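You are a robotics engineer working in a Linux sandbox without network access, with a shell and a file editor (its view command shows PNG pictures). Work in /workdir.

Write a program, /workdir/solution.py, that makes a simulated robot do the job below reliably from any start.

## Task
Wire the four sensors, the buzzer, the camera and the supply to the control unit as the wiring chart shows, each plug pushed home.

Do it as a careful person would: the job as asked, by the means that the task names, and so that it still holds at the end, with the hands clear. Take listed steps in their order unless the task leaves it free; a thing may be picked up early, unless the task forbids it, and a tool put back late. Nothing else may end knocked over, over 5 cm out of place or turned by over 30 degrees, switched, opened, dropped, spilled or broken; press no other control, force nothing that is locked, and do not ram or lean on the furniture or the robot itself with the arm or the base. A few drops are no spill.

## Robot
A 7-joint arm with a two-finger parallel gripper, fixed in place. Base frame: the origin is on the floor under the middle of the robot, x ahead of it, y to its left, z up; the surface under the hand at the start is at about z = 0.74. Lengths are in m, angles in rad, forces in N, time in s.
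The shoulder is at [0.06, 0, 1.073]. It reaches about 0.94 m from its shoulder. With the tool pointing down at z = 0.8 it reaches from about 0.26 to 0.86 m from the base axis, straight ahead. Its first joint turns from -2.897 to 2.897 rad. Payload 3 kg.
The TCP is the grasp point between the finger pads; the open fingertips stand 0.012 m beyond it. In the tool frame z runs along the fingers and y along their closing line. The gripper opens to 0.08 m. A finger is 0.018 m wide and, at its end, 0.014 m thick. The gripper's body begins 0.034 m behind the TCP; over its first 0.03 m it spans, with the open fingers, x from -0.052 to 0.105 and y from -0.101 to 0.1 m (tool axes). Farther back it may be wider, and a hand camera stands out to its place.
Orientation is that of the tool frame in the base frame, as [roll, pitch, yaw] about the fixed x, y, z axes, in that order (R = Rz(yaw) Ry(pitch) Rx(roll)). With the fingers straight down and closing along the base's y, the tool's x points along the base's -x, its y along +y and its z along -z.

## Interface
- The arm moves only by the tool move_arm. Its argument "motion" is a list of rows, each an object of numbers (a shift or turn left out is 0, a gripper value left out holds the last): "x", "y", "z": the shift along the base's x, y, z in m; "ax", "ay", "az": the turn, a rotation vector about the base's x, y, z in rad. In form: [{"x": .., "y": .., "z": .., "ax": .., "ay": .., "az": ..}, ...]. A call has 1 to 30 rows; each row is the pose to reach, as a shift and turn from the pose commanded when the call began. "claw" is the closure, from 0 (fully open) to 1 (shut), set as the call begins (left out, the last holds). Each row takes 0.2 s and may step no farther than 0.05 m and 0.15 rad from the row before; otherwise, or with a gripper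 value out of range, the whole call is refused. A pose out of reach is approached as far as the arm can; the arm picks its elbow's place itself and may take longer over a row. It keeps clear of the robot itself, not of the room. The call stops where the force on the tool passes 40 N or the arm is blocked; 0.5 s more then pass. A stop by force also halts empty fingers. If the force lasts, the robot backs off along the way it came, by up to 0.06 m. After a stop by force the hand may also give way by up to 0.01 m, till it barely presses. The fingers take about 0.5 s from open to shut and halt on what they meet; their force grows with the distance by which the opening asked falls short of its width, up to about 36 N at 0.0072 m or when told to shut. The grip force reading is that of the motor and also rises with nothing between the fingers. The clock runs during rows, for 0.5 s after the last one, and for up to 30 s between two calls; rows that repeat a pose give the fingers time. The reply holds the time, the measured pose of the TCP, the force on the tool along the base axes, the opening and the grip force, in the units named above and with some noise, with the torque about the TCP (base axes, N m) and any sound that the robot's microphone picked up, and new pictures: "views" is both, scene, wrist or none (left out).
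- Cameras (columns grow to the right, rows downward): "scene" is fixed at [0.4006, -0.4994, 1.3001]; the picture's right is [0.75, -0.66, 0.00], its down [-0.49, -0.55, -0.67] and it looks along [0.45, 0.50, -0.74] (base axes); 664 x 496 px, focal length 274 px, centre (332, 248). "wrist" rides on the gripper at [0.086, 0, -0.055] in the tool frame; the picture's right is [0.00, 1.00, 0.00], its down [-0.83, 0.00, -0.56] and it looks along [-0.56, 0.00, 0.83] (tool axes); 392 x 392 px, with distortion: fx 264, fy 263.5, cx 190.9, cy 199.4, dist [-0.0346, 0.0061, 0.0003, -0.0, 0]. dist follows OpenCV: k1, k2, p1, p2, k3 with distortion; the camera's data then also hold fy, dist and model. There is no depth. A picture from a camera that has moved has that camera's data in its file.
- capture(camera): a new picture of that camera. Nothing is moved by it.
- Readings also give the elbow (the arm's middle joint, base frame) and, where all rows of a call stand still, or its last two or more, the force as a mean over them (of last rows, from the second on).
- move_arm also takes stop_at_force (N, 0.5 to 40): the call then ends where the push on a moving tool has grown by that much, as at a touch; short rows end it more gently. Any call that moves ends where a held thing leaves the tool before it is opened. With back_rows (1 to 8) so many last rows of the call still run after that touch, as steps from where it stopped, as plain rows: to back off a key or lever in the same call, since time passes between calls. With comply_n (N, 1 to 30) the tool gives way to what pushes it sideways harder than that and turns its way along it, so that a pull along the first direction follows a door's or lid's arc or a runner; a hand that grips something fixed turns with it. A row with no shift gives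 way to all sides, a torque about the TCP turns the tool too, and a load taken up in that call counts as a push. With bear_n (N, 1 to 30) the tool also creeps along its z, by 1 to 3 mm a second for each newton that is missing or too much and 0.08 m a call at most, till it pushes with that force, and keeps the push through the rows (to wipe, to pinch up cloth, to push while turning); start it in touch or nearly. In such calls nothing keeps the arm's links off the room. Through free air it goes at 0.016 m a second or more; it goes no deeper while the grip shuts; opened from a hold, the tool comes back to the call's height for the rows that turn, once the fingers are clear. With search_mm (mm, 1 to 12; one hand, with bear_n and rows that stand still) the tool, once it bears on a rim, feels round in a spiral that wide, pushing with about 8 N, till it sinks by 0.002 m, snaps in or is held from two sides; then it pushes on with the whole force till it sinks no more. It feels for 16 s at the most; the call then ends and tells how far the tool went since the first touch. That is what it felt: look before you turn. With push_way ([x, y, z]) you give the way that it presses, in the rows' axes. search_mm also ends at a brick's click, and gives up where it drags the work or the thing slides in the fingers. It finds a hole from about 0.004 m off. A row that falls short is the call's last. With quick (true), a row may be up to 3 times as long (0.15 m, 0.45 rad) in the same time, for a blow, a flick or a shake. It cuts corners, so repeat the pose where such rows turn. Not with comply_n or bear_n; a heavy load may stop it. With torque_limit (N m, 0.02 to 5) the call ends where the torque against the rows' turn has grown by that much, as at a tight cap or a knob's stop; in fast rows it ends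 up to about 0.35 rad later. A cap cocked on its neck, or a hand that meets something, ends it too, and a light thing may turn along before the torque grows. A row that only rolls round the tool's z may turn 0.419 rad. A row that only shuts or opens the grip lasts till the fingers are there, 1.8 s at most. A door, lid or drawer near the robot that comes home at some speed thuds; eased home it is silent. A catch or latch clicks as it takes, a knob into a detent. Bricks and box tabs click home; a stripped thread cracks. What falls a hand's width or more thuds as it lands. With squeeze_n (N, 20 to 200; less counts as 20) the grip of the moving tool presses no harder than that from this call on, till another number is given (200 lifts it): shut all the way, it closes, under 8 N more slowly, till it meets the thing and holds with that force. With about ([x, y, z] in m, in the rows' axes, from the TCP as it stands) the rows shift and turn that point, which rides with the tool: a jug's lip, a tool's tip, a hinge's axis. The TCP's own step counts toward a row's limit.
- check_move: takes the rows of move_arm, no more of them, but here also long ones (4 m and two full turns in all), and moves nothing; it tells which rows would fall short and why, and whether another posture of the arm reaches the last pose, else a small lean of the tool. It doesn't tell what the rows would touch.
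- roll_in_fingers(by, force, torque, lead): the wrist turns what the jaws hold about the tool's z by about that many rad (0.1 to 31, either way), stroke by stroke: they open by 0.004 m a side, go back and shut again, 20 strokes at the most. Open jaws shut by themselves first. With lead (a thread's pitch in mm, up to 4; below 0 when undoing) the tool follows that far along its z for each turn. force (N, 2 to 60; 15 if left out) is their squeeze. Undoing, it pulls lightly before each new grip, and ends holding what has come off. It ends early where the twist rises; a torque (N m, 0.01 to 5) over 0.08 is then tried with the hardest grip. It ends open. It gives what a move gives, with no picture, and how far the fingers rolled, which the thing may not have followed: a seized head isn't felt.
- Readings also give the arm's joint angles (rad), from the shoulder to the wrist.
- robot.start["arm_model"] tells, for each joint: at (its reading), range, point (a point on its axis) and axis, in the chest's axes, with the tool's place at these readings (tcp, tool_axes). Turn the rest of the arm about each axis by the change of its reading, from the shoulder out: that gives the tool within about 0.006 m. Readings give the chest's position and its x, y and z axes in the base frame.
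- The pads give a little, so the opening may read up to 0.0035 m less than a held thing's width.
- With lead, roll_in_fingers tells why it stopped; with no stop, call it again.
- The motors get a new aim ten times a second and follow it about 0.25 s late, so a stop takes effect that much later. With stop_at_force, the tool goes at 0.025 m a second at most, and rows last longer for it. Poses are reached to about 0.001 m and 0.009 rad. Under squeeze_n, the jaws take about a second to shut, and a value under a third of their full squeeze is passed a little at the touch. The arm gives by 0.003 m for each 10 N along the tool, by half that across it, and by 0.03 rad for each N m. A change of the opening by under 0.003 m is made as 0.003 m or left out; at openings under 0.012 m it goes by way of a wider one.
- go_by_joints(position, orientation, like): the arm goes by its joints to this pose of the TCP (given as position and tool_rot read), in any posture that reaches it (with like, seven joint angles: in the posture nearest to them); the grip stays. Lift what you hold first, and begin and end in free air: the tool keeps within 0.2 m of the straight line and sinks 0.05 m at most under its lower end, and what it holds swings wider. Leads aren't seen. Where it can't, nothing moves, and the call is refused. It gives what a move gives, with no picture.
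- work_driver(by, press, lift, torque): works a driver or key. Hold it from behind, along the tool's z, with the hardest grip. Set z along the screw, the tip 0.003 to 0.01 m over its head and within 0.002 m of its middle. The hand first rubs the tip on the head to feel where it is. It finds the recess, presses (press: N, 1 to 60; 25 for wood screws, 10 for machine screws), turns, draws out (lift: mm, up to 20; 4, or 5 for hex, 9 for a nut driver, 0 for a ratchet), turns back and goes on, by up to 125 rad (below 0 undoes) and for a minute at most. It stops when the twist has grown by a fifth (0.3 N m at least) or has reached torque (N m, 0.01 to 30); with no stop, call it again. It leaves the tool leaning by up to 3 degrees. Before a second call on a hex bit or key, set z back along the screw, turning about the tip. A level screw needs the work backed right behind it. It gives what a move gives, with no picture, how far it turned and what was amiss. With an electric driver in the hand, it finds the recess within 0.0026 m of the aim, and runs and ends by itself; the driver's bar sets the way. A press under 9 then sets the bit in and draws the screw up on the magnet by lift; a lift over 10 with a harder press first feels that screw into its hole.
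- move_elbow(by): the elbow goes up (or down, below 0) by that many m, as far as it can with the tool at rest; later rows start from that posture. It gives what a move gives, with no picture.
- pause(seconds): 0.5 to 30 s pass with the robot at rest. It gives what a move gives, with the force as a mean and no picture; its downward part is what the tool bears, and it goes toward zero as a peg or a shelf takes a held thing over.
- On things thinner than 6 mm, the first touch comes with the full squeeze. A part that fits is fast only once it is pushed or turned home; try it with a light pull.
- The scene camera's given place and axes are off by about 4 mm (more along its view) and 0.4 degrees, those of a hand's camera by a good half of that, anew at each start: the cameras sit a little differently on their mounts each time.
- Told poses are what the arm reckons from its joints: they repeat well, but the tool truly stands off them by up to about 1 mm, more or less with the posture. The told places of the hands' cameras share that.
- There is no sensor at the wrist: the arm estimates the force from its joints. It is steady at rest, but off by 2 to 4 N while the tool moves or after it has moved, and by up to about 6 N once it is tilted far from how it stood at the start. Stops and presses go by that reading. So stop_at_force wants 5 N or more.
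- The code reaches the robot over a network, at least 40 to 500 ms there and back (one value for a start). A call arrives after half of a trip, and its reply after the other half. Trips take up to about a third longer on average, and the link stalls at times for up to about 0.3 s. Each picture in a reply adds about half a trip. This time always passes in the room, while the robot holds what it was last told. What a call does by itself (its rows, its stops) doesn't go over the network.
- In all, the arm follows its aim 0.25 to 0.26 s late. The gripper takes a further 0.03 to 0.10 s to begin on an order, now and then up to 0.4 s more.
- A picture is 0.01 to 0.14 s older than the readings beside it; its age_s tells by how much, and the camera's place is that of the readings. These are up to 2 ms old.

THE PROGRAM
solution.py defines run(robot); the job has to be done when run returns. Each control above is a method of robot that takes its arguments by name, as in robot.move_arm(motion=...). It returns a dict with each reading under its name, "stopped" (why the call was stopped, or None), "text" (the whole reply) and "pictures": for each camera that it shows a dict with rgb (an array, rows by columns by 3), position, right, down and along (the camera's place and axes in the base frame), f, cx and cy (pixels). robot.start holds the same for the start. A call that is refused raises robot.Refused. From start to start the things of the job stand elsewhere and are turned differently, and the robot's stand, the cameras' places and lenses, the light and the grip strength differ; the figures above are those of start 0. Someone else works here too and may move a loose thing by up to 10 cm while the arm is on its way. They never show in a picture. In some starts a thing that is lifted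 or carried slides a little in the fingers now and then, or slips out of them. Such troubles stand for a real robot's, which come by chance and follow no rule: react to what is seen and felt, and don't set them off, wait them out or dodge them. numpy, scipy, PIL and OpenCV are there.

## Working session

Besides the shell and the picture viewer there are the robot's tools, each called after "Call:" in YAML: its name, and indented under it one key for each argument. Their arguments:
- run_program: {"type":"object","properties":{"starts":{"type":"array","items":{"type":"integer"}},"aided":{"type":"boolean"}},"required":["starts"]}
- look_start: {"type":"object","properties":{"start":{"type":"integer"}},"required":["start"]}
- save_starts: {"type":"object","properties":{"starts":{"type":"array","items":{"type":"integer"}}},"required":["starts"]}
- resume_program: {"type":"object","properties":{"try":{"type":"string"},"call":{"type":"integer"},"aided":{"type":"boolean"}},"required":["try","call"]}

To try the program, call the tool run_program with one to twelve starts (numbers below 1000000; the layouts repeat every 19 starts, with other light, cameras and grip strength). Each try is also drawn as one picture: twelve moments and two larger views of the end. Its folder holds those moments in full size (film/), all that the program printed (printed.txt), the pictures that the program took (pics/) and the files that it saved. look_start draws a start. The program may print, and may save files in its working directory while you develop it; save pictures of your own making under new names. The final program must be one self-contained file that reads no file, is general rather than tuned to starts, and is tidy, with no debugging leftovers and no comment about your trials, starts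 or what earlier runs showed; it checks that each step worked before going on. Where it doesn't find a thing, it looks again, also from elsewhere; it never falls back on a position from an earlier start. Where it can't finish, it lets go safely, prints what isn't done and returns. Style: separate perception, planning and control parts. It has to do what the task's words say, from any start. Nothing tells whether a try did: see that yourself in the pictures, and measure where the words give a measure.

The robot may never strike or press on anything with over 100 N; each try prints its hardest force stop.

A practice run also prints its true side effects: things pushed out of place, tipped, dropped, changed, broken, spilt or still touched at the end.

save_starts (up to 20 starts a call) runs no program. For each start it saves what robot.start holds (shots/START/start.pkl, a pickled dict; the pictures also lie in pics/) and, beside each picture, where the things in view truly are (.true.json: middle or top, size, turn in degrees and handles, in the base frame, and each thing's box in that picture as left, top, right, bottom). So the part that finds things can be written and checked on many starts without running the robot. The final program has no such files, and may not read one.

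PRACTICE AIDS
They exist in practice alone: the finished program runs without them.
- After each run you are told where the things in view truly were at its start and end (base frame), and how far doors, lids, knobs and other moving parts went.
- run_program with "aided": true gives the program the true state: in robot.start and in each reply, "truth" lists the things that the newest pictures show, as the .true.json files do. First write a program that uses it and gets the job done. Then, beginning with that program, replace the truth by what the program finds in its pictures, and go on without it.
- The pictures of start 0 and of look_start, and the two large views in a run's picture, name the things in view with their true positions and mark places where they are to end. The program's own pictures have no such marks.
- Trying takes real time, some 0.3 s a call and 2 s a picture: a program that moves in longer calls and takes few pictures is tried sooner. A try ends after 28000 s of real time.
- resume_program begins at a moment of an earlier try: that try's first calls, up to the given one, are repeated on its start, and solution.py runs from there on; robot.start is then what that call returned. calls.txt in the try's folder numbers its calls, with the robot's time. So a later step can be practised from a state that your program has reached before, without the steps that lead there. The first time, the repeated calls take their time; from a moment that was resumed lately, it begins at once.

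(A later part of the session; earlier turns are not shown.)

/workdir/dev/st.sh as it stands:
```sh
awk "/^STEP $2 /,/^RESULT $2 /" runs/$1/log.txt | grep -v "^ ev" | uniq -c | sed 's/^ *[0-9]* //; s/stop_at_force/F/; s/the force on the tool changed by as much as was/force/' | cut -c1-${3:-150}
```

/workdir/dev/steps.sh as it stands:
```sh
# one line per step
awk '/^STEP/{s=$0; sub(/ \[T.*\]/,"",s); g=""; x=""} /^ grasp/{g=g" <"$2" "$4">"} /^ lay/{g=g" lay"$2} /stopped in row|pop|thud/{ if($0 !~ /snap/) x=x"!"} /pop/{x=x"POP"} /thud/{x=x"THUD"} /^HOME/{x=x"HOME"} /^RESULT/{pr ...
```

Call:
run_program:
  starts: [6,12,14,16,18,1]
  aided: true

```text
start 6: the program ran to its end; ended at 1139 s after 573 calls; force stops 0; side effects: none; picture: runs/013_start6/film.png
truly, at the start (base frame, m): black lead middle [0.492, 0.24, 0.743]; black plug middle [0.61, 0.251, 0.748], turned -97.0 degrees; black plug middle [0.604, 0.201, 0.748], turned -97.0 degrees; black lead middle [0.484, 0.157, 0.743]; black plug middle [0.603, 0.152, 0.748], turned -104.0 degrees; black plug middle [0.591, 0.104, 0.748], turned -104.0 degrees; black lead middle [0.491, -0.041, 0.749]; black plug middle [0.61, -0.03, 0.748], turned -100.0 degrees; black plug middle [0.601, -0.079, 0.748], turned -100.0 degrees; black lead middle [0.397, -0.239, 0.744]; black plug middle [0.516, -0.235, 0.748], turned -101.0 degrees; black plug middle [0.507, -0.284, 0.748], turned -100.0 degrees; blue lead middle [0.41, -0.349, 0.743]; blue plug middle [0.529, -0.339, 0.748], turned -97.0 degrees; blue plug middle [0.523, -0.389, 0.748], turned -97.0 degrees; yellow lead middle [0.412, -0.017, 0.743]
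truly, at the end (base frame, m): black lead middle [0.54, 0.122, 0.756]; black plug middle [0.645, 0.23, 0.774], turned -89.0 degrees; black plug middle [0.645, 0.016, 0.774], turned -91.0 degrees; black lead middle [0.538, 0.076, 0.757]; black plug middle [0.645, 0.175, 0.774], turned -89.0 degrees; black plug middle [0.644, -0.022, 0.775], turned -89.0 degrees; black lead middle [0.542, 0.166, 0.761]; black plug middle [0.644, 0.285, 0.774], turned -89.0 degrees; black plug middle [0.645, 0.054, 0.774], turned -91.0 degrees; black lead middle [0.536, 0.03, 0.757]; black plug middle [0.645, 0.12, 0.774], turned -89.0 degrees; black plug middle [0.645, -0.06, 0.774], turned -90.0 degrees; blue lead middle [0.533, -0.174, 0.756]; blue plug middle [0.645, -0.098, 0.774], turned -89.0 degrees; blue plug middle [0.645, -0.247, 0.774], turned -90.0 degrees; yellow lead middle [0.535, -0.227, 0.758]
All fourteen plugs are home.

start 12: the program ran to its end; ended at 2489 s after 1277 calls; force stops 0; side effects: none; picture: runs/013_start12/film.png
truly, at the start (base frame, m): black lead middle [0.144, 0.553, 0.744]; black plug middle [0.138, 0.673, 0.748], turned -10.0 degrees; black plug middle [0.187, 0.663, 0.748], turned -12.0 degrees; black lead middle [0.187, 0.483, 0.744]; black plug middle [0.221, 0.598, 0.748], turned -30.0 degrees; black plug middle [0.263, 0.573, 0.748], turned -31.0 degrees; black lead middle [0.387, 0.384, 0.744]; black plug middle [0.422, 0.5, 0.748], turned -29.0 degrees; black plug middle [0.463, 0.472, 0.748], turned -30.0 degrees; black lead middle [0.419, 0.224, 0.745]; black plug middle [0.506, 0.3, 0.748], turned -65.0 degrees; black plug middle [0.535, 0.26, 0.748], turned -62.0 degrees; blue lead middle [0.549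, 0.116, 0.743]; blue plug middle [0.596, 0.225, 0.748], turned -36.0 degrees; blue plug middle [0.637, 0.195, 0.748], turned -36.0 degrees; yellow lead middle [0.297, 0.448, 0.743]
truly, at the end (base frame, m): black lead middle [0.251, 0.605, 0.756]; black plug middle [0.219, 0.763, 0.774], turned -43.0 degrees; black plug middle [0.382, 0.6, 0.774], turned -45.0 degrees; black lead middle [0.264, 0.607, 0.767]; black plug middle [0.258, 0.724, 0.775], turned -44.0 degrees; black plug middle [0.409, 0.573, 0.774], turned -47.0 degrees; black lead middle [0.284, 0.555, 0.757]; black plug middle [0.296, 0.686, 0.774], turned -47.0 degrees; black plug middle [0.436, 0.546, 0.774], turned -46.0 degrees; black lead middle [0.421, 0.519, 0.806]; black plug middle [0.336, 0.646, 0.774], turned -42.0 degrees; black plug middle [0.463, 0.519, 0.774], turned 138.0 degrees; blue lead middle [0.464, 0.36, 0.756]; blue plug middle [0.49, 0.492, 0.774], turned -43.0 degrees; blue plug middle [0.595, 0.387, 0.774], turned -45.0 degrees; yellow lead middle [0.513, 0.394, 0.789]
All fourteen plugs are home.

start 14: the program ran to its end; ended at 1379 s after 782 calls; force stops 0; side effects: wp sensor lead a on the floor; wp sensor lead b on the floor; picture: runs/013_start14/film.png
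truly, at the start (base frame, m): black lead middle [0.092, 0.521, 0.745]; black plug middle [0.151, 0.63, 0.748], turned -36.0 degrees; black plug middle [0.179, 0.593, 0.748], turned -36.0 degrees; black lead middle [0.128, 0.486, 0.744]; black plug middle [0.219, 0.563, 0.748], turned -57.0 degrees; black plug middle [0.242, 0.52, 0.748], turned -64.0 degrees; black lead middle [0.377, 0.381, 0.743]; black plug middle [0.408, 0.496, 0.748], turned -27.0 degrees; black plug middle [0.453, 0.473, 0.748], turned -27.0 degrees; black lead middle [0.521, 0.249, 0.743]; black plug middle [0.553, 0.364, 0.748], turned -27.0 degrees; black plug middle [0.597, 0.341, 0.748], turned -27.0 degrees; blue lead middle [0.585, 0.15, 0.743]; blue plug middle [0.626, 0.261, 0.748], turned -32.0 degrees; blue plug middle [0.668, 0.235, 0.748], turned -32.0 degrees; yellow lead middle [0.243, 0.516, 0.743]
truly, at the end (base frame, m): black lead middle [0.229, 0.61, 0.756]; black plug middle [0.382, 0.6, 0.774], turned -46.0 degrees; black lead middle [0.291, 0.54, 0.756]; black plug middle [0.297, 0.685, 0.774], turned -44.0 degrees; black plug middle [0.436, 0.546, 0.774], turned -46.0 degrees; black lead middle [0.323, 0.505, 0.757]; black plug middle [0.336, 0.647, 0.774], turned -44.0 degrees; black plug middle [0.462, 0.519, 0.775], turned -45.0 degrees; blue lead middle [0.464, 0.361, 0.756]; blue plug middle [0.49, 0.492, 0.774], turned -44.0 degrees; blue plug middle [0.595, 0.387, 0.774], turned -45.0 degrees; yellow lead middle [0.503, 0.325, 0.757]; yellow plug middle [0.517, 0.466, 0.774], turned -45.0 degrees; yellow plug middle [0.644, 0.338, 0.774], turned -46.0 degrees; red lead middle [0.549, 0.288, 0.758]; red plug middle [0.543, 0.439, 0.775], turned -45.0 degrees
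Not done: no plug in sensor B, no plug in unit B.

start 16: the program ran to its end; ended at 1738 s after 883 calls; force stops 0; side effects: none; picture: runs/013_start16/film.png
truly, at the start (base frame, m): black lead middle [0.246, 0.451, 0.744]; black plug middle [0.291, 0.564, 0.748], turned -33.0 degrees; black plug middle [0.328, 0.533, 0.748], turned -31.0 degrees; black lead middle [0.295, 0.402, 0.744]; black plug middle [0.366, 0.481, 0.748], turned -59.0 degrees; black plug middle [0.396, 0.477, 0.748], turned -46.0 degrees; black lead middle [0.511, 0.323, 0.743]; black plug middle [0.561, 0.431, 0.748], turned -37.0 degrees; black plug middle [0.601, 0.401, 0.748], turned -37.0 degrees; black lead middle [0.597, 0.14, 0.744]; black plug middle [0.644, 0.257, 0.748], turned -30.0 degrees; black plug middle [0.668, 0.223, 0.748], turned -26.0 degrees; blue lead middle [0.664, 0.109, 0.744]; blue plug middle [0.75, 0.192, 0.748], turned -56.0 degrees; blue plug middle [0.775, 0.15, 0.748], turned -58.0 degrees; yellow lead middle [0.414, 0.387, 0.743]
truly, at the end (base frame, m): black lead middle [0.376, 0.533, 0.759]; black plug middle [0.361, 0.692, 0.774], turned -44.0 degrees; black plug middle [0.523, 0.529, 0.774], turned -46.0 degrees; black lead middle [0.393, 0.515, 0.757]; black plug middle [0.399, 0.654, 0.774], turned -44.0 degrees; black plug middle [0.55, 0.503, 0.774], turned -46.0 degrees; black lead middle [0.463, 0.437, 0.753]; black plug middle [0.477, 0.576, 0.774], turned -45.0 degrees; black plug middle [0.604, 0.449, 0.774], turned -46.0 degrees; black lead middle [0.479, 0.456, 0.76]; black plug middle [0.439, 0.614, 0.774], turned -43.0 degrees; black plug middle [0.578, 0.475, 0.774], turned -42.0 degrees; blue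 lead middle [0.611, 0.342, 0.761]; blue plug middle [0.631, 0.422, 0.774], turned -44.0 degrees; blue plug middle [0.737, 0.317, 0.774], turned -45.0 degrees; yellow lead middle [0.645, 0.254, 0.757]
All fourteen plugs are home.

start 18: the program ran to its end; ended at 1468 s after 738 calls; force stops 0; side effects: none; picture: runs/013_start18/film.png
truly, at the start (base frame, m): black lead middle [0.446, 0.318, 0.743]; black plug middle [0.562, 0.346, 0.748], turned -88.0 degrees; black plug middle [0.563, 0.296, 0.748], turned -88.0 degrees; black lead middle [0.422, 0.139, 0.743]; black plug middle [0.522, 0.204, 0.748], turned -69.0 degrees; black plug middle [0.54, 0.158, 0.748], turned -69.0 degrees; black lead middle [0.484, 0.033, 0.743]; black plug middle [0.603, 0.025, 0.748], turned -106.0 degrees; black plug middle [0.59, -0.023, 0.748], turned -106.0 degrees; black lead middle [0.437, -0.192, 0.744]; black plug middle [0.557, -0.178, 0.748], turned -95.0 degrees; black plug middle [0.548, -0.227, 0.748], turned -96.0 degrees; blue lead middle [0.437, -0.275, 0.744]; blue plug middle [0.55, -0.31, 0.748], turned -118.0 degrees; blue plug middle [0.527, -0.355, 0.748], turned -119.0 degrees; yellow lead middle [0.501, 0.118, 0.749]
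truly, at the end (base frame, m): black lead middle [0.543, 0.219, 0.757]; black plug middle [0.645, 0.335, 0.774], turned -89.0 degrees; black plug middle [0.645, 0.104, 0.774], turned -91.0 degrees; black lead middle [0.538, 0.126, 0.755]; black plug middle [0.645, 0.225, 0.774], turned -89.0 degrees; black plug middle [0.644, 0.028, 0.774], turned -91.0 degrees; black lead middle [0.54, 0.172, 0.758]; black plug middle [0.645, 0.28, 0.774], turned -89.0 degrees; black plug middle [0.644, 0.066, 0.774], turned -91.0 degrees; black lead middle [0.535, 0.078, 0.758]; black plug middle [0.644, 0.17, 0.774], turned -90.0 degrees; black plug middle [0.644, -0.01, 0.775], turned -89.0 degrees; blue lead middle [0.533, -0.122, 0.755]; blue plug middle [0.644, -0.048, 0.774], turned -89.0 degrees; blue plug middle [0.644, -0.197, 0.774], turned -89.0 degrees; yellow lead middle [0.536, -0.176, 0.76]
All fourteen plugs are home.

start 1: the program ran to its end; ended at 1301 s after 652 calls; force stops 0; side effects: none; picture: runs/013_start1/film.png
truly, at the start (base frame, m): black lead middle [0.208, 0.637, 0.743]; black plug middle [0.294, 0.719, 0.748], turned -58.0 degrees; black plug middle [0.32, 0.677, 0.748], turned -58.0 degrees; black lead middle [0.199, 0.531, 0.744]; black plug middle [0.307, 0.582, 0.748], turned -77.0 degrees; black plug middle [0.318, 0.533, 0.748], turned -76.0 degrees; black lead middle [0.421, 0.379, 0.743]; black plug middle [0.459, 0.495, 0.748], turned -28.0 degrees; black plug middle [0.499, 0.465, 0.748], turned -33.0 degrees; black lead middle [0.54, 0.217, 0.743]; black plug middle [0.595, 0.322, 0.748], turned -40.0 degrees; black plug middle [0.634, 0.29, 0.748], turned -40.0 degrees; blue lead middle [0.648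, 0.119, 0.743]; blue plug middle [0.687, 0.232, 0.748], turned -31.0 degrees; blue plug middle [0.73, 0.206, 0.748], turned -31.0 degrees; yellow lead middle [0.322, 0.524, 0.743]
truly, at the end (base frame, m): black lead middle [0.299, 0.61, 0.756]; black plug middle [0.29, 0.763, 0.774], turned -44.0 degrees; black plug middle [0.453, 0.6, 0.774], turned -46.0 degrees; black lead middle [0.331, 0.574, 0.757]; black plug middle [0.329, 0.724, 0.774], turned -44.0 degrees; black lead middle [0.361, 0.54, 0.756]; black plug middle [0.368, 0.685, 0.774], turned -44.0 degrees; black plug middle [0.507, 0.546, 0.774], turned -46.0 degrees; black lead middle [0.395, 0.504, 0.757]; black plug middle [0.406, 0.647, 0.774], turned -44.0 degrees; black plug middle [0.534, 0.519, 0.775], turned -44.0 degrees; blue lead middle [0.535, 0.36, 0.755]; blue plug middle [0.561, 0.492, 0.774], turned -44.0 degrees; blue plug middle [0.666, 0.387, 0.774], turned -45.0 degrees; yellow lead middle [0.581, 0.32, 0.758]; yellow plug middle [0.587, 0.466, 0.774], turned -45.0 degrees
All fourteen plugs are home.
```

```bash
cd /workdir && for s in 14 12; do sh dev/steps.sh 013_start$s; done
```

```text
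1 ev 1 #30 aside black(171,156,8.0) h-19 s0.72 doubt 0.55  <plug 2.01> lay(240,86,8.0)  ok
2 ev 5 #65 aside yellow(58,184,8.0) h2 s0.64   <plug 0.74> lay(220,174,8.0)  ok
3 ev 8 #98 aside yellow(100,135,8.0) h12 s0.76   <plug 0.08> lay(220,105,8.0) !THUD ok
4 ev 11 #131 sensor A black(158,299,8.0) h4 s0.70   <plug 0.00>  ok
5 ev 14 #167 unit A black(130,232,8.0) h-49 s0.67   <plug 0.00>  ok
6 ev 17 #203 aside yellow(198,180,8.0) h18 s0.83   <plug 0.02> lay(230,170,8.0)  ok
7 ev 21 #238 sensor C black(70,21,8.0) h20 s0.76   <plug 0.00>  ok
8 ev 24 #274 unit C black(50,-14,8.0) h-52 s0.67   <plug 0.61>  ok
9 ev 27 #310 aside red(94,-80,8.0) h23 s0.78   <plug 0.61> lay(220,-130,8.0)  ok
10 ev 30 #343 aside red(99,-133,8.0) h28 s0.78   <plug 0.04> lay(220,-193,8.0)  ok
11 ev 33 #376 sensor D black(62,-174,8.0) h24 s0.74 doubt 0.10  <plug 0.00>  ok
12 ev 36 #412 unit D black(68,-107,8.0) h-63 s0.65   <plug 0.61>  ok
13 ev 39 #448 aside red(205,-95,8.0) h24 s0.81   <cord 3.80> lay(240,-85,8.0) ! ok
14 ev 43 #485 aside red(182,-111,8.0) h32 s0.82   <plug 0.22> lay(220,-131,8.0)  ok
15 ev 46 #518 unit BUZZ blue(82,-297,8.0) h13 s0.79   <plug 0.00>  ok
16 ev 49 #554 buzzer blue(71,-320,8.0) h-66 s0.82   <plug 0.63>  ok
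17 ev 53 #592 camera yellow(221,105,8.0) h8 s0.82   <plug 0.08>  ok
18 ev 57 #630 unit CAM yellow(192,52,8.0) h105 s0.69   <plug 1.09>  ok
19 ev 61 #669 supply red(218,-132,8.0) h32 s0.84   <plug 0.79>  ok
20 ev 65 #707 unit 12V red(226,-87,8.0) h99 s0.83   <plug 2.61>  ok
sim 1379.0 real time 1848 cpu 156
1 ev 0 #20 aside black(129,226,8.0) h16 s0.73   <plug 0.00> lay(240,166,8.0)  ok
2 ev 2 #43 aside yellow(77,122,8.0) h17 s0.68   <plug 0.05> lay(220,82,8.0)  ok
3 ev 5 #68 sensor A black(180,302,8.0) h38 s0.73   <plug 0.00>  ok
4 ev 7 #94 aside black(172,220,8.0) h-44 s0.69   <plug 0.76> lay(240,230,8.0)  ok
5 ev 10 #119 unit A black(128,217,8.0) h-28 s0.70   <plug 0.00>  ok
6 ev 12 #145 aside yellow(189,138,8.0) h41 s0.75   <plug 0.03> lay(220,108,8.0)  ok
7 ev 15 #170 aside yellow(68,72,8.0) h27 s0.69   <plug 0.08> lay(220,2,8.0)  ok
8 ev 18 #195 unit B black(217,174,8.0) h-76 s0.75   <plug 0.00>  ok
9 ev 20 #222 sensor B black(173,123,8.0) h-145 s0.59   <plug 0.00>  ok
10 ev 23 #251 sensor C black(57,14,8.0) h18 s0.59   <plug 0.00>  ok
11 ev 26 #279 unit C black(45,-34,8.0) h3 s0.52   <plug 3.24> ! FAIL
12 ev 29 #300 unit C black(44,-34,8.0) h1 s0.55   <reversed 4.70> ! FAIL
13 ev 32 #322 unit C black(44,-35,8.0) h-0 s0.54   <cord 5.20> lay(100,5,8.0) ! ok
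14 ev 35 #349 unit C black(103,-7,8.0) h-6 s0.55   <cord 5.40> lay(100,33,8.0) ! ok
15 ev 38 #376 unit C black(111,14,8.0) h-7 s0.59   <cord 5.21> lay(120,54,8.0) ! ok
16 ev 41 #403 unit C black(129,38,8.0) h-6 s0.59   <cord 4.64> lay(140,68,8.0) ! ok
17 ev 44 #430 aside red(142,45,12.5) h-45 s0.68   <cord 4.08> lay(220,-15,8.0)  ok
18 ev 47 #455 unit C black(209,13,8.0) h-24 s0.62   <cord 4.87> lay(110,-27,8.0) ! ok
19 ev 50 #483 unit C black(130,-47,8.0) h-50 s0.56   <cord 4.80> lay(100,-37,8.0) ! ok
20 ev 53 #510 unit C black(103,-37,8.0) h-45 s0.50   <cord 4.80> lay(100,23,8.0) ! ok
21 ev 56 #537 unit C black(98,27,8.0) h-34 s0.52   <cord 4.80> lay(130,77,8.0) !! ok
22 ev 59 #564 unit C black(124,85,8.0) h-7 s0.48   <cord 4.44> lay(230,175,8.0) ! ok
23 ev 62 #591 unit C black(217,167,8.0) h11 s0.51   <cord 4.40> lay(230,207,8.0) ! ok
24 ev 65 #618 unit C black(232,189,8.0) h-9 s0.62   <cord 4.40> lay(230,229,8.0) ! ok
25 ev 68 #646 unit C black(234,213,8.0) h-13 s0.58   <cord 4.40> lay(230,253,8.0) ! ok
26 ev 71 #674 unit C black(236,237,8.0) h-20 s0.57   <cord 4.40> lay(220,267,8.0) ! ok
27 ev 74 #702 unit C black(224,244,8.0) h-17 s0.53   <cord 4.40> lay(210,274,8.0) ! ok
28 ev 77 #730 unit C black(217,252,8.0) h-20 s0.51   <cord 4.40> lay(220,292,8.0) ! ok
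29 ev 80 #758 unit C black(299,263,8.0) h-84 s0.74   <plug 1.81> ! ok
30 ev 83 #795 unit BUZZ blue(129,-303,8.0) h11 s0.85   <plug 0.07>  ok
31 ev 86 #823 buzzer blue(113,-328,8.0) h-75 s0.72   <plug 0.90>  ok
32 ev 88 #849 aside black(187,23,8.0) h-57 s0.67   <plug 4.66> lay(220,23,8.0)  ok
33 ev 91 #874 supply red(170,32,8.0) h-39 s0.74   <plug 0.23>  ok
34 ev 93 #900 unit 12V red(182,9,8.0) h70 s0.75   <plug 0.09> ! ok
35 ev 96 #932 aside black(130,-103,11.5) h153 s0.61 doubt 0.14  <plug 0.35> lay(220,-193,8.0)  ok
36 ev 98 #956 camera yellow(184,-41,8.0) h-18 s0.68   <cord 4.60> lay(240,-51,8.0) ! ok
37 ev 101 #983 camera yellow(237,-42,8.0) h-6 s0.81   <plug 0.03>  ok
38 ev 104 #1019 aside black(203,-152,8.0) h126 s0.56 doubt 0.26  <plug 1.60> ! FAIL
39 ev 108 #1051 aside black(203,-152,8.0) h126 s0.57 doubt 0.20  <reversed 2.99> ! FAIL
40 ev 112 #1082 aside black(202,-153,8.0) h127 s0.54 doubt 0.22  <plug 3.31> lay(240,-83,8.0) !THUD ok
41 ev 115 #1108 unit CAM yellow(142,-7,8.0) h66 s0.69   <plug 0.15>  ok
42 ev 118 #1136 sensor D black(233,-190,8.0) h88 s0.74   <plug 0.00>  ok
43 ev 120 #1163 unit D black(169,-84,15.5) h136 s0.55   <plug 3.17> lay(169,-84,16.0) !! FAIL
44 ev 123 #1200 unit D black(168,-61,13.5) h133 s0.69   <plug 1.35>  FAIL
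45 ev 126 #1223 unit D black(166,-61,13.0) h131 s0.70   <reversed 2.62>  FAIL
46 ev 129 #1245 unit D black(165,-61,13.5) h129 s0.69   <plug 2.76> !!! ok
sim 2489.1 real time 4254 cpu 185
```

```bash
cd /workdir && O=1 python3 dev/sv.py 0.68 3 013_start14:1,5,8,11 013_start12:26,32,35,38,44,47,50,59,80; sh dev/st.sh 013_start14 3; grep "leads:" runs/013_start14/log.txt | head -3 | cut -c1-600
```

```text
STEP 3 ev 8 #98 aside yellow(100,135,8.0) h12 p0 s0.76 doubt 0.00
 grasp plug cost 0.08 off -6.0 rise 9.5 open 26 lean 12 roll 0 yellow(99,135,8.0) h13 p0 s0.89
  #105 t177 7 {'claw': 0.68} (105,134,79.9) w26.2 F [0.2, -0.8, 2.7]   
  #106 t180 3 {'F': 8} (105,134,36.0) w26.2 F [-2.2, 1.5, 0.0]   
  #107 t182 9 {'F': 7} (104,134,16.8) w26.2 F [0.2, -0.5, 1.5]   
  #108 t184 3 {'claw': 1.0} (104,134,16.8) w15.1 F [0.2, -0.6, 1.5]   
 lay (220,105,8.0) h13
  #109 t185 2 {'F': 8} (105,133,38.4) w15.1 F [-1.4, 1.3, 0.7]   
  #110 t191 6 {'F': 8} (226,104,39.0) w15.1 F [-0.5, -0.5, 0.7] thud, thud  
  #111 t193 7 {'F': 6} (226,105,18.2) w15.1 F [0.9, 1.6, 0.4]   
  #112 t194 3 {'claw': 0.73} (226,105,18.3) w22.1 F [1.0, 1.5, 0.5]   
  #113 t200 5 {'F': 8} (227,104,129.7) w22.1 F [0.2, -0.9, -0.8]   
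RESULT 3 ok 0
    leads: bla(70,22 h20 s0.77) (55,-26 h19 s0.74) d0.00 | bla(164,253 h10 s0.74) (158,299 h9 s0.71) d0.55 | bla(46,-221 h19 s0.74) (61,-173 h18 s0.72) d0.00 | bla(171,156 h-19 s0.72) (157,203 h-12 s0.69) d0.55 | blu(71,-346 h13 s0.83) (82,-297 h13 s0.80) d0.00 | yel(55,135 h2 s0.65) (58,185 h1 s0.65) d0.00 | red(77,-126 h21 s0.86) (94,-80 h23 s0.81) d0.00 stacked [(3, 5)] out 0
    leads: bla(71,22 h19 s0.75) (55,-26 h19 s0.73) d0.00 | bla(46,-221 h18 s0.74) (61,-173 h19 s0.74) d0.00 | bla(163,253 h11 s0.72) (158,299 h11 s0.72) d0.64 | bla(238,84 h-38 s0.70) (157,203 h-13 s0.69) d0.64 | blu(71,-346 h13 s0.82) (83,-297 h12 s0.81) d0.00 | yel(55,135 h1 s0.66) (58,184 h2 s0.64) d0.00 | red(75,-126 h22 s0.80) (94,-80 h22 s0.78) d0.00 stacked [] out 0
    leads: bla(71,22 h20 s0.78) (55,-26 h19 s0.74) d0.00 | bla(61,-173 h18 s0.76) (45,-221 h18 s0.75) d0.00 | bla(164,252 h13 s0.73) (158,299 h10 s0.71) d0.74 | bla(278,34 h-44 s0.72) (157,203 h-13 s0.69) d0.74 | blu(71,-346 h13 s0.81) (82,-297 h12 s0.79) d0.00 | yel(191,191 h12 s0.79) (100,135 h12 s0.76) d0.00 | red(94,-80 h23 s0.81) (76,-126 h23 s0.79) d0.00 stacked [] out 0
```

View /workdir/tmp/a.png

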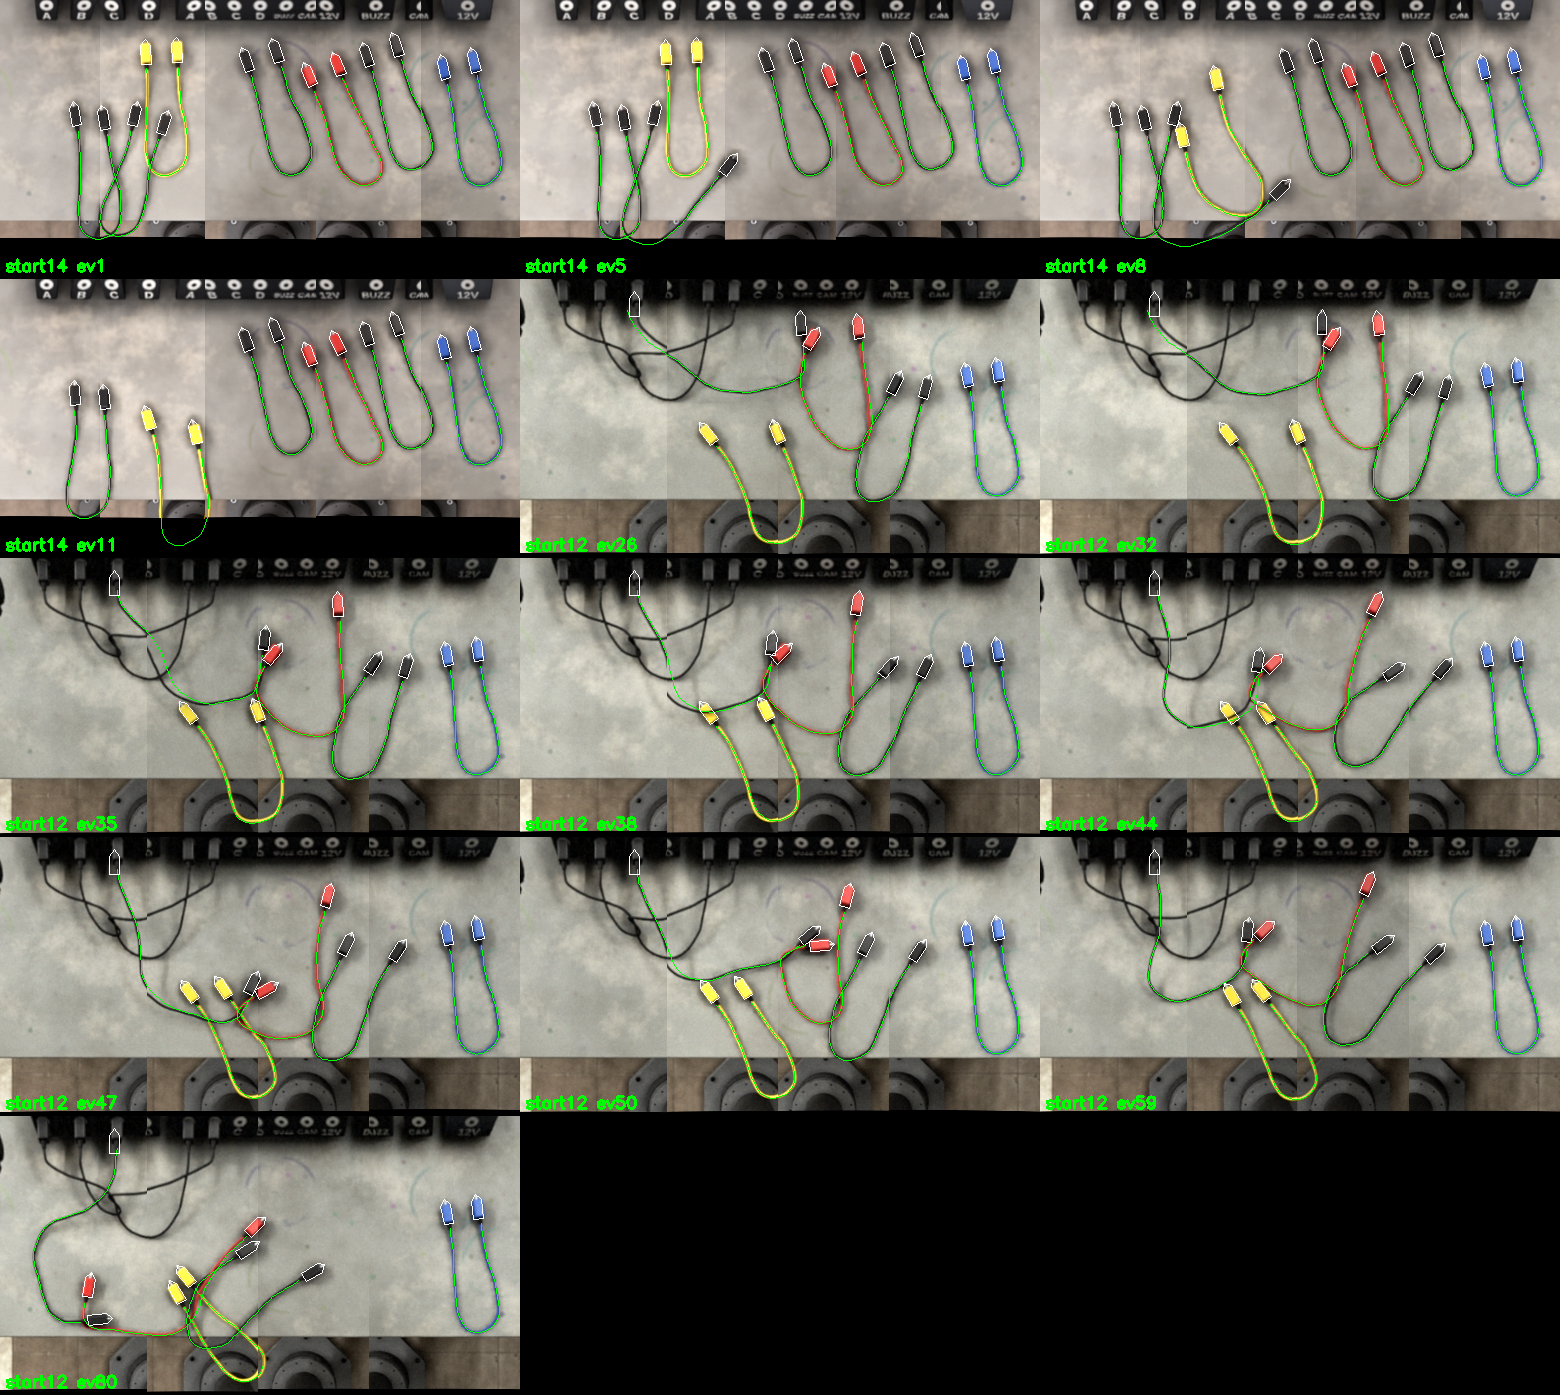

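```bash
cd /workdir && for s in 6 16 18 1; do sh dev/steps.sh 013_start$s | sed 's/ #[0-9]*//; s/,8.0)/)/g; s/  */ /g'; done; O=1 python3 dev/sv.py 0.68 3 013_start12:0,5,18,20,23,96,104,112,115,118,120,129,131
```

```text
1 ev 0 aside black(68,164) h-13 s0.62 doubt 0.11 <plug 0.00> lay(220,194) ok
2 ev 2 aside yellow(144,101) h19 s0.74 <plug 0.16> lay(230,91) ok
3 ev 5 aside black(201,168) h-35 s0.68 <plug 0.00> lay(230,188) ok
4 ev 7 aside black(110,220) h-22 s0.67 doubt 0.10 <plug 0.00> lay(220,260) ok
5 ev 9 unit B black(55,261) h-12 s0.66 <plug 0.00> ok
6 ev 11 sensor B black(46,302) h47 s0.67 <plug 0.79> ok
7 ev 13 sensor A black(49,30) h-10 s0.65 <plug 0.00> ok
8 ev 15 unit A black(91,14) h-62 s0.60 <plug 0.16> ! ok
9 ev 17 aside yellow(122,100) h39 s0.68 <plug 0.35> lay(220,20) ok
10 ev 20 sensor C black(217,261) h-18 s0.63 <plug 0.00> ok
11 ev 22 unit C black(214,158) h-86 s0.68 <plug 0.00> ok
12 ev 24 sensor D black(144,-175) h-10 s0.70 <plug 0.82> ok
13 ev 26 unit D black(195,-116) h-79 s0.68 <plug 0.01> ok
14 ev 28 aside blue(138,-329) h-7 s0.76 <plug 0.00> lay(220,-319) ok
15 ev 30 aside blue(135,-278) h-15 s0.82 <cord 5.30> lay(220,-258) ! ok
16 ev 33 supply red(48,-108) h-13 s0.70 <plug 0.55> ok
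17 ev 35 unit 12V red(41,-75) h57 s0.82 <plug 1.40> ok
18 ev 38 unit BUZZ blue(219,-258) h-19 s0.85 <plug 0.01> ok
19 ev 40 buzzer blue(198,-314) h-96 s0.72 <plug 0.89> ok
20 ev 42 camera yellow(176,32) h15 s0.72 <plug 0.66> ok
21 ev 45 unit CAM yellow(189,35) h91 s0.68 <plug 0.14> ok
sim 1139.3 real time 1651 cpu 86
1 ev 1 aside yellow(75,110,8.5) h-5 s0.77 <plug 0.05> lay(220,120) ok
2 ev 4 aside yellow(202,139) h37 s0.81 <plug 0.50> lay(230,119) ok
3 ev 8 aside yellow(98,59) h15 s0.71 <plug 0.10> lay(220,29) ok
4 ev 12 aside black(142,168) h-1 s0.65 doubt 0.54 <cord 4.15> lay(240,188) ! ok
5 ev 16 sensor D black(58,18) h11 s0.76 <plug 0.00> ok
6 ev 19 unit D black(47,-23) h-40 s0.75 <plug 0.61> ok
7 ev 22 aside black(172,191) h-14 s0.71 doubt 0.47 <plug 0.00> lay(240,331) ! ok
8 ev 24 aside red(50,-108) h-3 s0.67 <plug 0.12> lay(220,-98) ok
9 ev 27 aside red(158,-49) h28 s0.73 <plug 0.44> lay(220,-79) ok
10 ev 30 aside red(177,-38) h38 s0.75 <plug 0.23> lay(220,-68) ok
11 ev 33 sensor C black(124,-166) h23 s0.71 <plug 2.83> ok
12 ev 36 unit C black(80,-135) h-74 s0.56 <plug 3.22> ! ok
13 ev 39 unit B black(229,183) h-27 s0.78 <plug 0.42> ok
14 ev 41 sensor B black(232,309,12.0) h97 s0.67 FAIL
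15 ev 44 sensor B black(232,308,14.0) h95 s0.66 <cord 5.78> lay(170,258) ! ok
16 ev 48 sensor B black(175,264) h92 s0.46 <plug 2.51> ok
17 ev 51 unit A black(135,333) h67 s0.76 <plug 0.00> ok
18 ev 53 sensor A black(199,362) h96 s0.78 <plug 0.00> ok
19 ev 55 aside red(55,-101) h28 s0.73 <plug 0.21> lay(220,-181) ok
20 ev 58 aside blue(269,-127) h-136 s0.60 <cord 10.95> lay(240,-77) !! ok
21 ev 61 unit 12V red(178,-25) h-6 s0.61 <cord 4.07> lay(240,-15) ! ok
22 ev 64 unit 12V red(225,-11) h5 s0.88 <cord 3.80> lay(150,-21) !! ok
23 ev 67 unit 12V red(148,-23) h3 s0.73 <plug 1.67> ok
24 ev 70 supply red(181,-185) h29 s0.76 <plug 0.22> ok
25 ev 73 unit BUZZ blue(149,-214) h-104 s0.81 <plug 18.88> ok
26 ev 76 buzzer blue(152,-153) h-92 s0.78 <cord 4.40> lay(150,-93) ! ok
27 ev 79 buzzer blue(164,-143) h-96 s0.78 <plug 2.10> ok
28 ev 82 camera yellow(218,29) h1 s0.81 <plug 0.12> ok
29 ev 85 unit CAM yellow(190,-20) h79 s0.75 <cord 5.35> lay(220,-30) ! ok
30 ev 88 unit CAM yellow(219,-30) h87 s0.74 <plug 0.21> ok
sim 1738.2 real time 2795 cpu 164
1 ev 0 aside red(116,-113) h-12 s0.74 <plug 0.00> lay(220,-93) ok
2 ev 2 aside red(109,-62) h-23 s0.76 <plug 0.01> lay(220,-22) ok
3 ev 4 aside black(70,-13) h-15 s0.70 <plug 0.00> lay(220,27) ok
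4 ev 6 aside black(101,-168) h-4 s0.73 <plug 0.00> lay(220,-168) ok
5 ev 8 aside black(191,-150) h9 s0.75 <cord 3.80> lay(220,-170) ! ok
6 ev 11 aside black(205,-155) h18 s0.78 <plug 2.37> lay(240,-165) ! ok
7 ev 14 unit BUZZ blue(111,-300) h-16 s0.81 <plug 0.00> ok
8 ev 16 buzzer blue(120,-338) h-82 s0.71 <plug 0.19> ! ok
9 ev 19 aside black(93,37) h-15 s0.85 <plug 0.00> lay(220,67) ok
10 ev 21 aside black(145,-168) h54 s0.76 <plug 2.06> lay(220,-268) ok
11 ev 24 camera yellow(44,105) h-1 s0.66 <plug 0.03> ok
12 ev 26 unit CAM yellow(59,29) h61 s0.80 <plug 0.66> ok
13 ev 28 sensor C black(136,215) h10 s0.76 <plug 0.30> ok
14 ev 30 unit C black(101,156) h-30 s0.70 <plug 0.00> ok
15 ev 32 sensor A black(98,357) h2 s0.72 <plug 0.30> ok
16 ev 34 unit A black(94,305) h-1 s0.74 <plug 0.00> ok
17 ev 36 sensor B black(215,69) h-16 s0.75 <plug 0.00> ok
18 ev 38 unit B black(180,7) h-88 s0.72 <plug 0.71> FAIL
19 ev 40 unit B black(179,7) h-90 s0.74 <reversed 1.87> lay(180,37) ok
20 ev 43 unit B black(180,38) h-83 s0.74 <plug 0.35> ok
21 ev 45 supply red(209,-116) h-26 s0.81 <plug 0.45> ok
22 ev 48 unit 12V red(208,-55) h67 s0.78 <plug 0.75> ok
23 ev 50 sensor D black(207,-179) h27 s0.76 <plug 0.06> ok
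24 ev 52 unit D black(201,-140) h-85 s0.62 FAIL
25 ev 55 unit D black(201,-140) h-85 s0.67 FAIL
26 ev 58 unit D black(201,-141) h-84 s0.66 <cord 8.50> lay(220,-41) ! ok
27 ev 61 unit D black(218,-40) h-92 s0.77 <plug 0.00> ok
sim 1467.9 real time 1995 cpu 108
1 ev 0 aside black(132,204) h-33 s0.72 <cord 3.80> lay(220,244) ! ok
2 ev 3 aside black(172,170) h-19 s0.65 <plug 0.31> lay(230,100) ok
3 ev 6 aside yellow(57,95) h-20 s0.72 <plug 0.00> lay(220,155) ok
4 ev 8 aside yellow(52,143) h-16 s0.73 <plug 0.00> lay(220,193) ok
5 ev 10 aside black(286,269) h24 s0.69 <plug 0.79> lay(240,309) ! ok
6 ev 12 sensor A black(44,311) h-13 s0.61 <plug 0.00> ok
7 ev 14 unit A black(57,262) h-8 s0.72 <plug 0.00> ok
8 ev 16 sensor B black(241,306) h30 s0.73 <plug 0.00> ok
9 ev 18 unit B black(225,104) h-69 s0.71 <plug 0.00> ! ok
10 ev 20 sensor C black(86,35) h17 s0.77 <plug 0.00> ok
11 ev 22 unit C black(69,-5) h-51 s0.66 <plug 0.61> ok
12 ev 24 aside red(76,-63) h2 s0.76 <plug 0.13> lay(220,-73) ok
13 ev 27 aside red(80,-113) h11 s0.75 <plug 0.11> lay(220,-143) ok
14 ev 30 sensor D black(112,-184) h10 s0.73 <plug 0.19> ok
15 ev 32 unit D black(191,-130) h-88 s0.64 <plug 0.00> ! ok
16 ev 34 aside red(171,-95) h8 s0.80 <plug 0.04> lay(220,-105) ok
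17 ev 37 unit BUZZ blue(111,-311) h15 s0.83 <plug 0.08> ok
18 ev 40 buzzer blue(95,-325) h-73 s0.75 <plug 0.32> ok
19 ev 43 supply red(219,-105) h7 s0.85 <plug 0.00> ok
20 ev 46 unit 12V red(189,-44) h79 s0.78 <plug 0.14> ok
21 ev 49 camera yellow(217,158) h-24 s0.77 <cord 3.80> lay(240,138) ! ok
22 ev 52 camera yellow(241,138) h-18 s0.79 <plug 0.00> ok
23 ev 54 unit CAM yellow(193,35) h79 s0.74 <cord 5.30> lay(200,5) ! ok
24 ev 57 unit CAM yellow(204,4) h85 s0.76 <plug 0.13> ok
sim 1300.6 real time 1859 cpu 84
```

View /workdir/tmp/a.png

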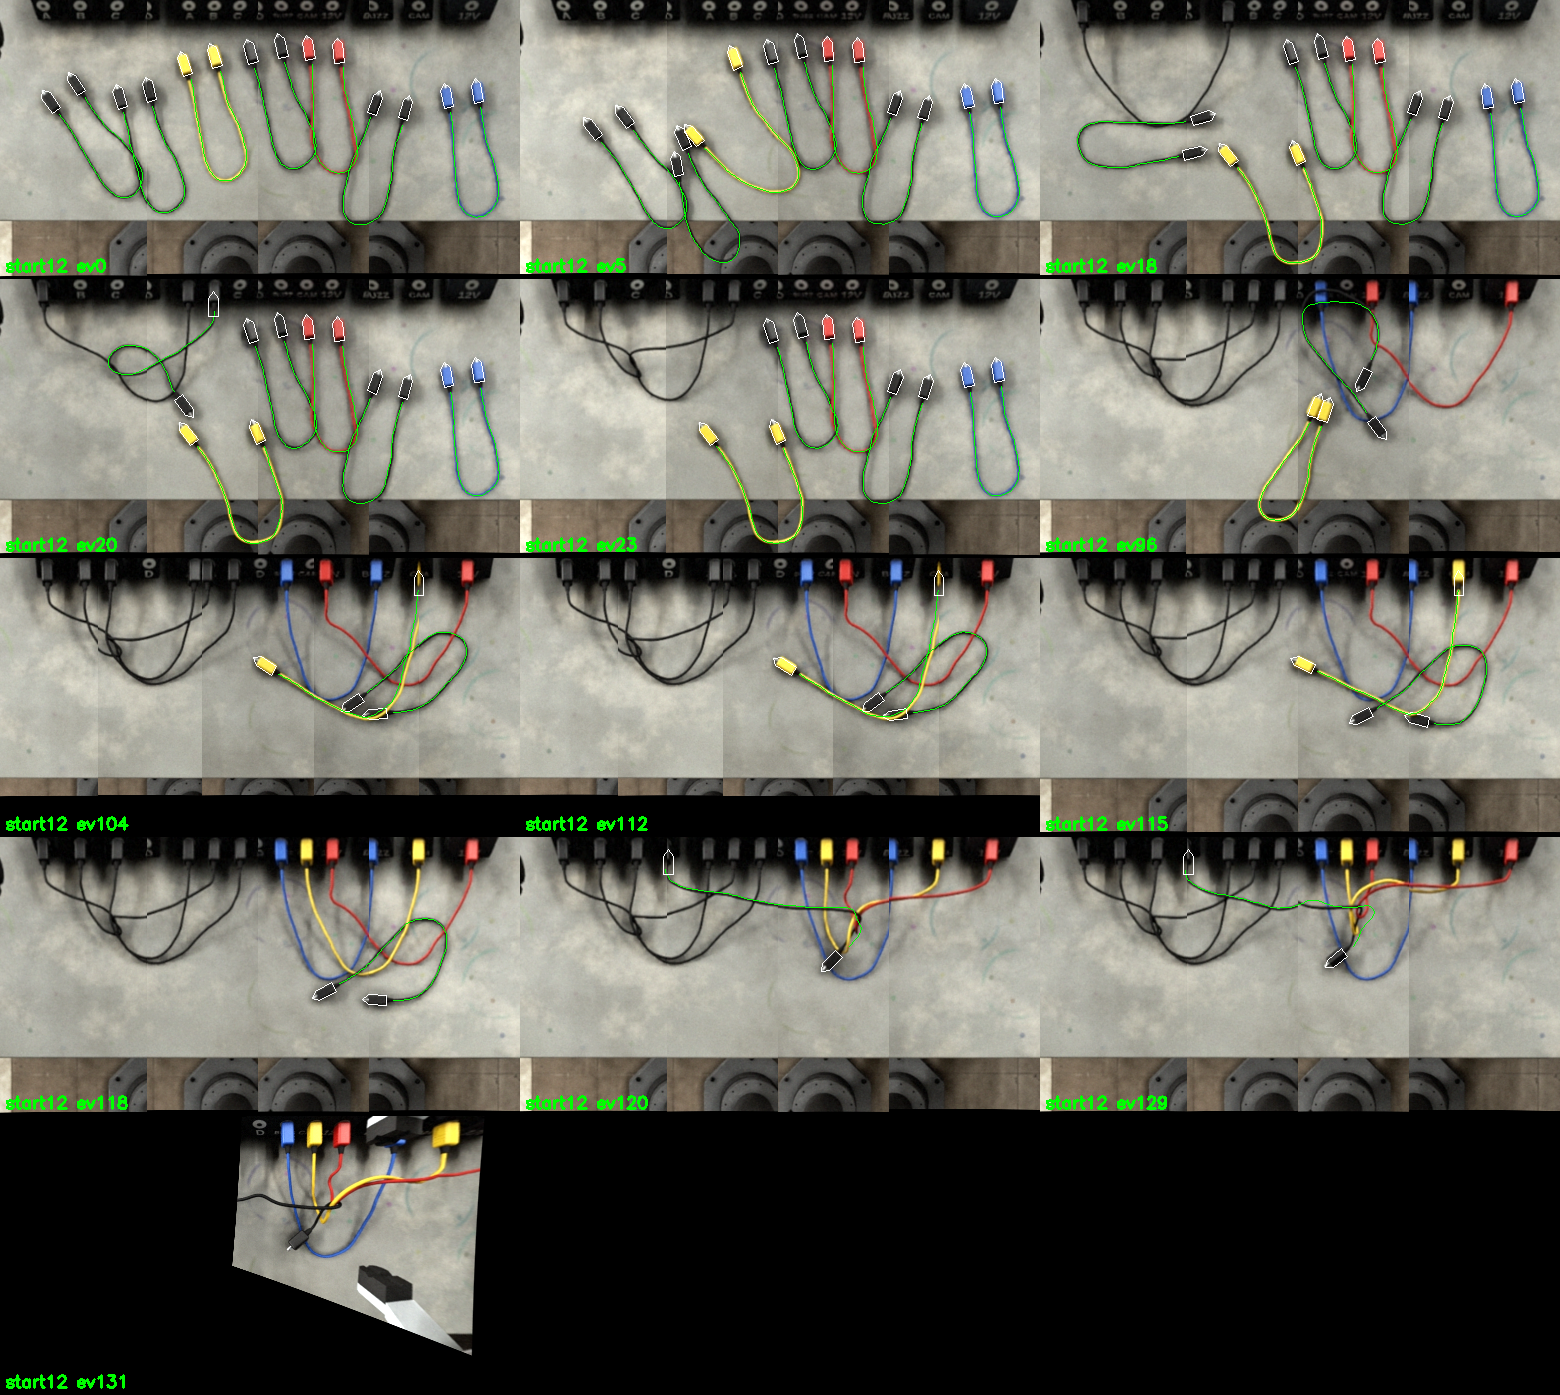

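```bash
cd /workdir && cat dev/t5.py; for a in "1 1" "1 21" "1 23" "18 5" "18 18" "18 24" "16 22" "16 25" "16 29" "6 15" "14 13"; do set -- $a; echo "== $a"; sh dev/st.sh 013_start$1 $2 140 | grep -v "^  #" ; done
```

```text
import sys,time; sys.path.insert(0,'/workdir/dev')
from ev import *
def fingers(g):
    return [g.position+np.array([[-.009,s*g.opening/2,.012],[.009,s*g.opening/2,.012],[.009,s*(g.opening/2+.014),.012],[-.009,s*(g.opening/2+.014),.012],[-.009,s*g.opening/2,.012]])@g.axes.T for s in(-1,1)]
ims=[]
for a in sys.argv[1:]:
    run,k=a.split(':'); E=events(run); k=int(k)
    while E[k]['kind']!='around': k+=1
    e=E[k]; ss=sights(e); row=rowof(e); seated=[plug(d) for d in e['seated']]
    p=[plug(v['plug']) for t,v in e['notes'] if t=='close'][0]; p=S.fit_plug(ss,p)
    w=S.nearest_sights(sights(E[k-1]),p.middle)[0]; cord=S.Trace(w,p).curve()
    t0=time.process_time()
    B=S.ranked(S.body_grasps(ss,p,[],seated),[]); t1=time.process_time(); C=S.ranked(S.cord_grasps(ss,p,cord,seated),[])
    print(a,k,'cpu %.2f %.2f'%(t1-t0,time.process_time()-t1),B[0].kind,round(B[0].cost,1),[round(c.cost,1) for c in C[:8:2]],'h',round(1000*(C[0].position[2]-row.table),1))
    ims.append(draw(S,ss[-1].view,[p],1.0,fingers(B[0])+fingers(C[0])+[cord[:26]],label=a[-9:]))
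sheet(ims,4)
== 1 1
STEP 1 ev 0 #20 aside black(132,204,8.0) h-33 p0 s0.72 [T2 e0.3,0.6,-0.1 dh-1 tp0] doubt 0.00
 grasp cord cost 3.80 off -41.6 rise 4.0 open 17 lean 0 roll 0 black(132,204,8.0) h-33 p0 s0.72 [T2 e0.3,0.6,-0.1 dh-1 tp0]
 lay (220,244,8.0) h-33
RESULT 1 ok 0
== 1 21
STEP 21 ev 49 #544 camera yellow(217,158,8.0) h-24 p0 s0.77 doubt 0.00
 grasp cord cost 3.80 off -38.3 rise 4.0 open 17 lean 0 roll 0 yellow(217,158,8.0) h-24 p0 s0.77
 lay (240,138,8.0) h-24
RESULT 21 ok 12
== 1 23
STEP 23 ev 54 #597 unit CAM yellow(193,35,8.0) h79 p0 s0.74 doubt 0.00
 grasp cord cost 5.30 off -40.8 rise 4.0 open 17 lean 0 roll 0 yellow(193,35,8.0) h79 p0 s0.74
 lay (200,5,8.0) h79
RESULT 23 ok 13
== 18 5
STEP 5 ev 8 #112 aside black(191,-150,8.0) h9 p0 s0.75 [T6 e-1.4,0.5,1.1 dh-0 tp0] doubt 0.00
 grasp cord cost 3.80 off -40.0 rise 4.0 open 17 lean 0 roll 0 black(191,-150,8.0) h9 p0 s0.75 [T6 e-1.4,0.5,1.1 dh-0 tp0]
 lay (220,-170,8.0) h9
RESULT 5 ok 0
== 18 18
STEP 18 ev 38 #452 unit B black(180,7,8.0) h-88 p0 s0.72 [T5 e0.3,-0.4,1.1 dh3 tp0] doubt 0.00
   unreachable
 grasp plug cost 0.71 off -6.0 rise 9.5 open 26 lean 2 roll 0 black(180,7,8.0) h-89 p0 s0.78 [T5 e0.3,-0.9,1.1 dh2 tp0]
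RESULT 18 FAIL 9
== 18 24
STEP 24 ev 52 #615 unit D black(201,-140,8.0) h-85 p0 s0.62 [T7 e-0.8,0.0,1.1 dh1 tp0] doubt 0.00
   unreachable
RESULT 24 FAIL 13
== 16 22
STEP 22 ev 64 #633 unit 12V red(225,-11,8.0) h5 p0 s0.88 doubt 0.00
 grasp cord cost 3.80 off -38.9 rise 4.0 open 17 lean 0 roll 0 red(225,-11,8.0) h5 p0 s0.88
 lay (150,-21,8.0) h5
RESULT 22 ok 8
== 16 25
STEP 25 ev 73 #716 unit BUZZ blue(149,-214,8.0) h-104 p0 s0.81 [T8 e1.4,0.3,0.3 dh2 tp0] doubt 0.00
 grasp plug cost 18.88 off -9.0 rise 11.5 open 21 lean 12 roll -0 blue(149,-214,8.0) h-105 p0 s0.60 [T8 e1.8,0.0,0.3 dh1 tp0]
RESULT 25 ok 11
== 16 29
STEP 29 ev 85 #827 unit CAM yellow(190,-20,8.0) h79 p0 s0.75 doubt 0.00
 grasp cord cost 5.35 off -37.8 rise 4.0 open 17 lean 0 roll 0 yellow(190,-20,8.0) h79 p0 s0.75
 lay (220,-30,8.0) h79
RESULT 29 ok 13
== 6 15
STEP 15 ev 30 #383 aside blue(135,-278,8.0) h-15 p0 s0.82 [T8 e-0.1,0.8,0.3 dh2 tp0] doubt 0.00
 grasp cord cost 5.30 off -40.4 rise 4.0 open 17 lean 0 roll 0 blue(135,-278,8.0) h-15 p0 s0.82 [T8 e-0.1,0.8,0.3 dh2 tp0]
 lay (220,-258,8.0) h-15
RESULT 15 ok 8
== 14 13
STEP 13 ev 39 #448 aside red(205,-95,8.0) h24 p0 s0.81 doubt 0.00
 grasp cord cost 3.80 off -38.5 rise 4.0 open 17 lean 0 roll 0 red(205,-95,8.0) h24 p0 s0.81
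 lay (240,-85,8.0) h24
RESULT 13 ok 6
```

```bash
cd /workdir && python3 dev/ev.py 0.8 6 013_start1:1,2,50,51,55,56 013_start18:9,10,53,54 013_start6:31,32
```

```text
(no output)
```

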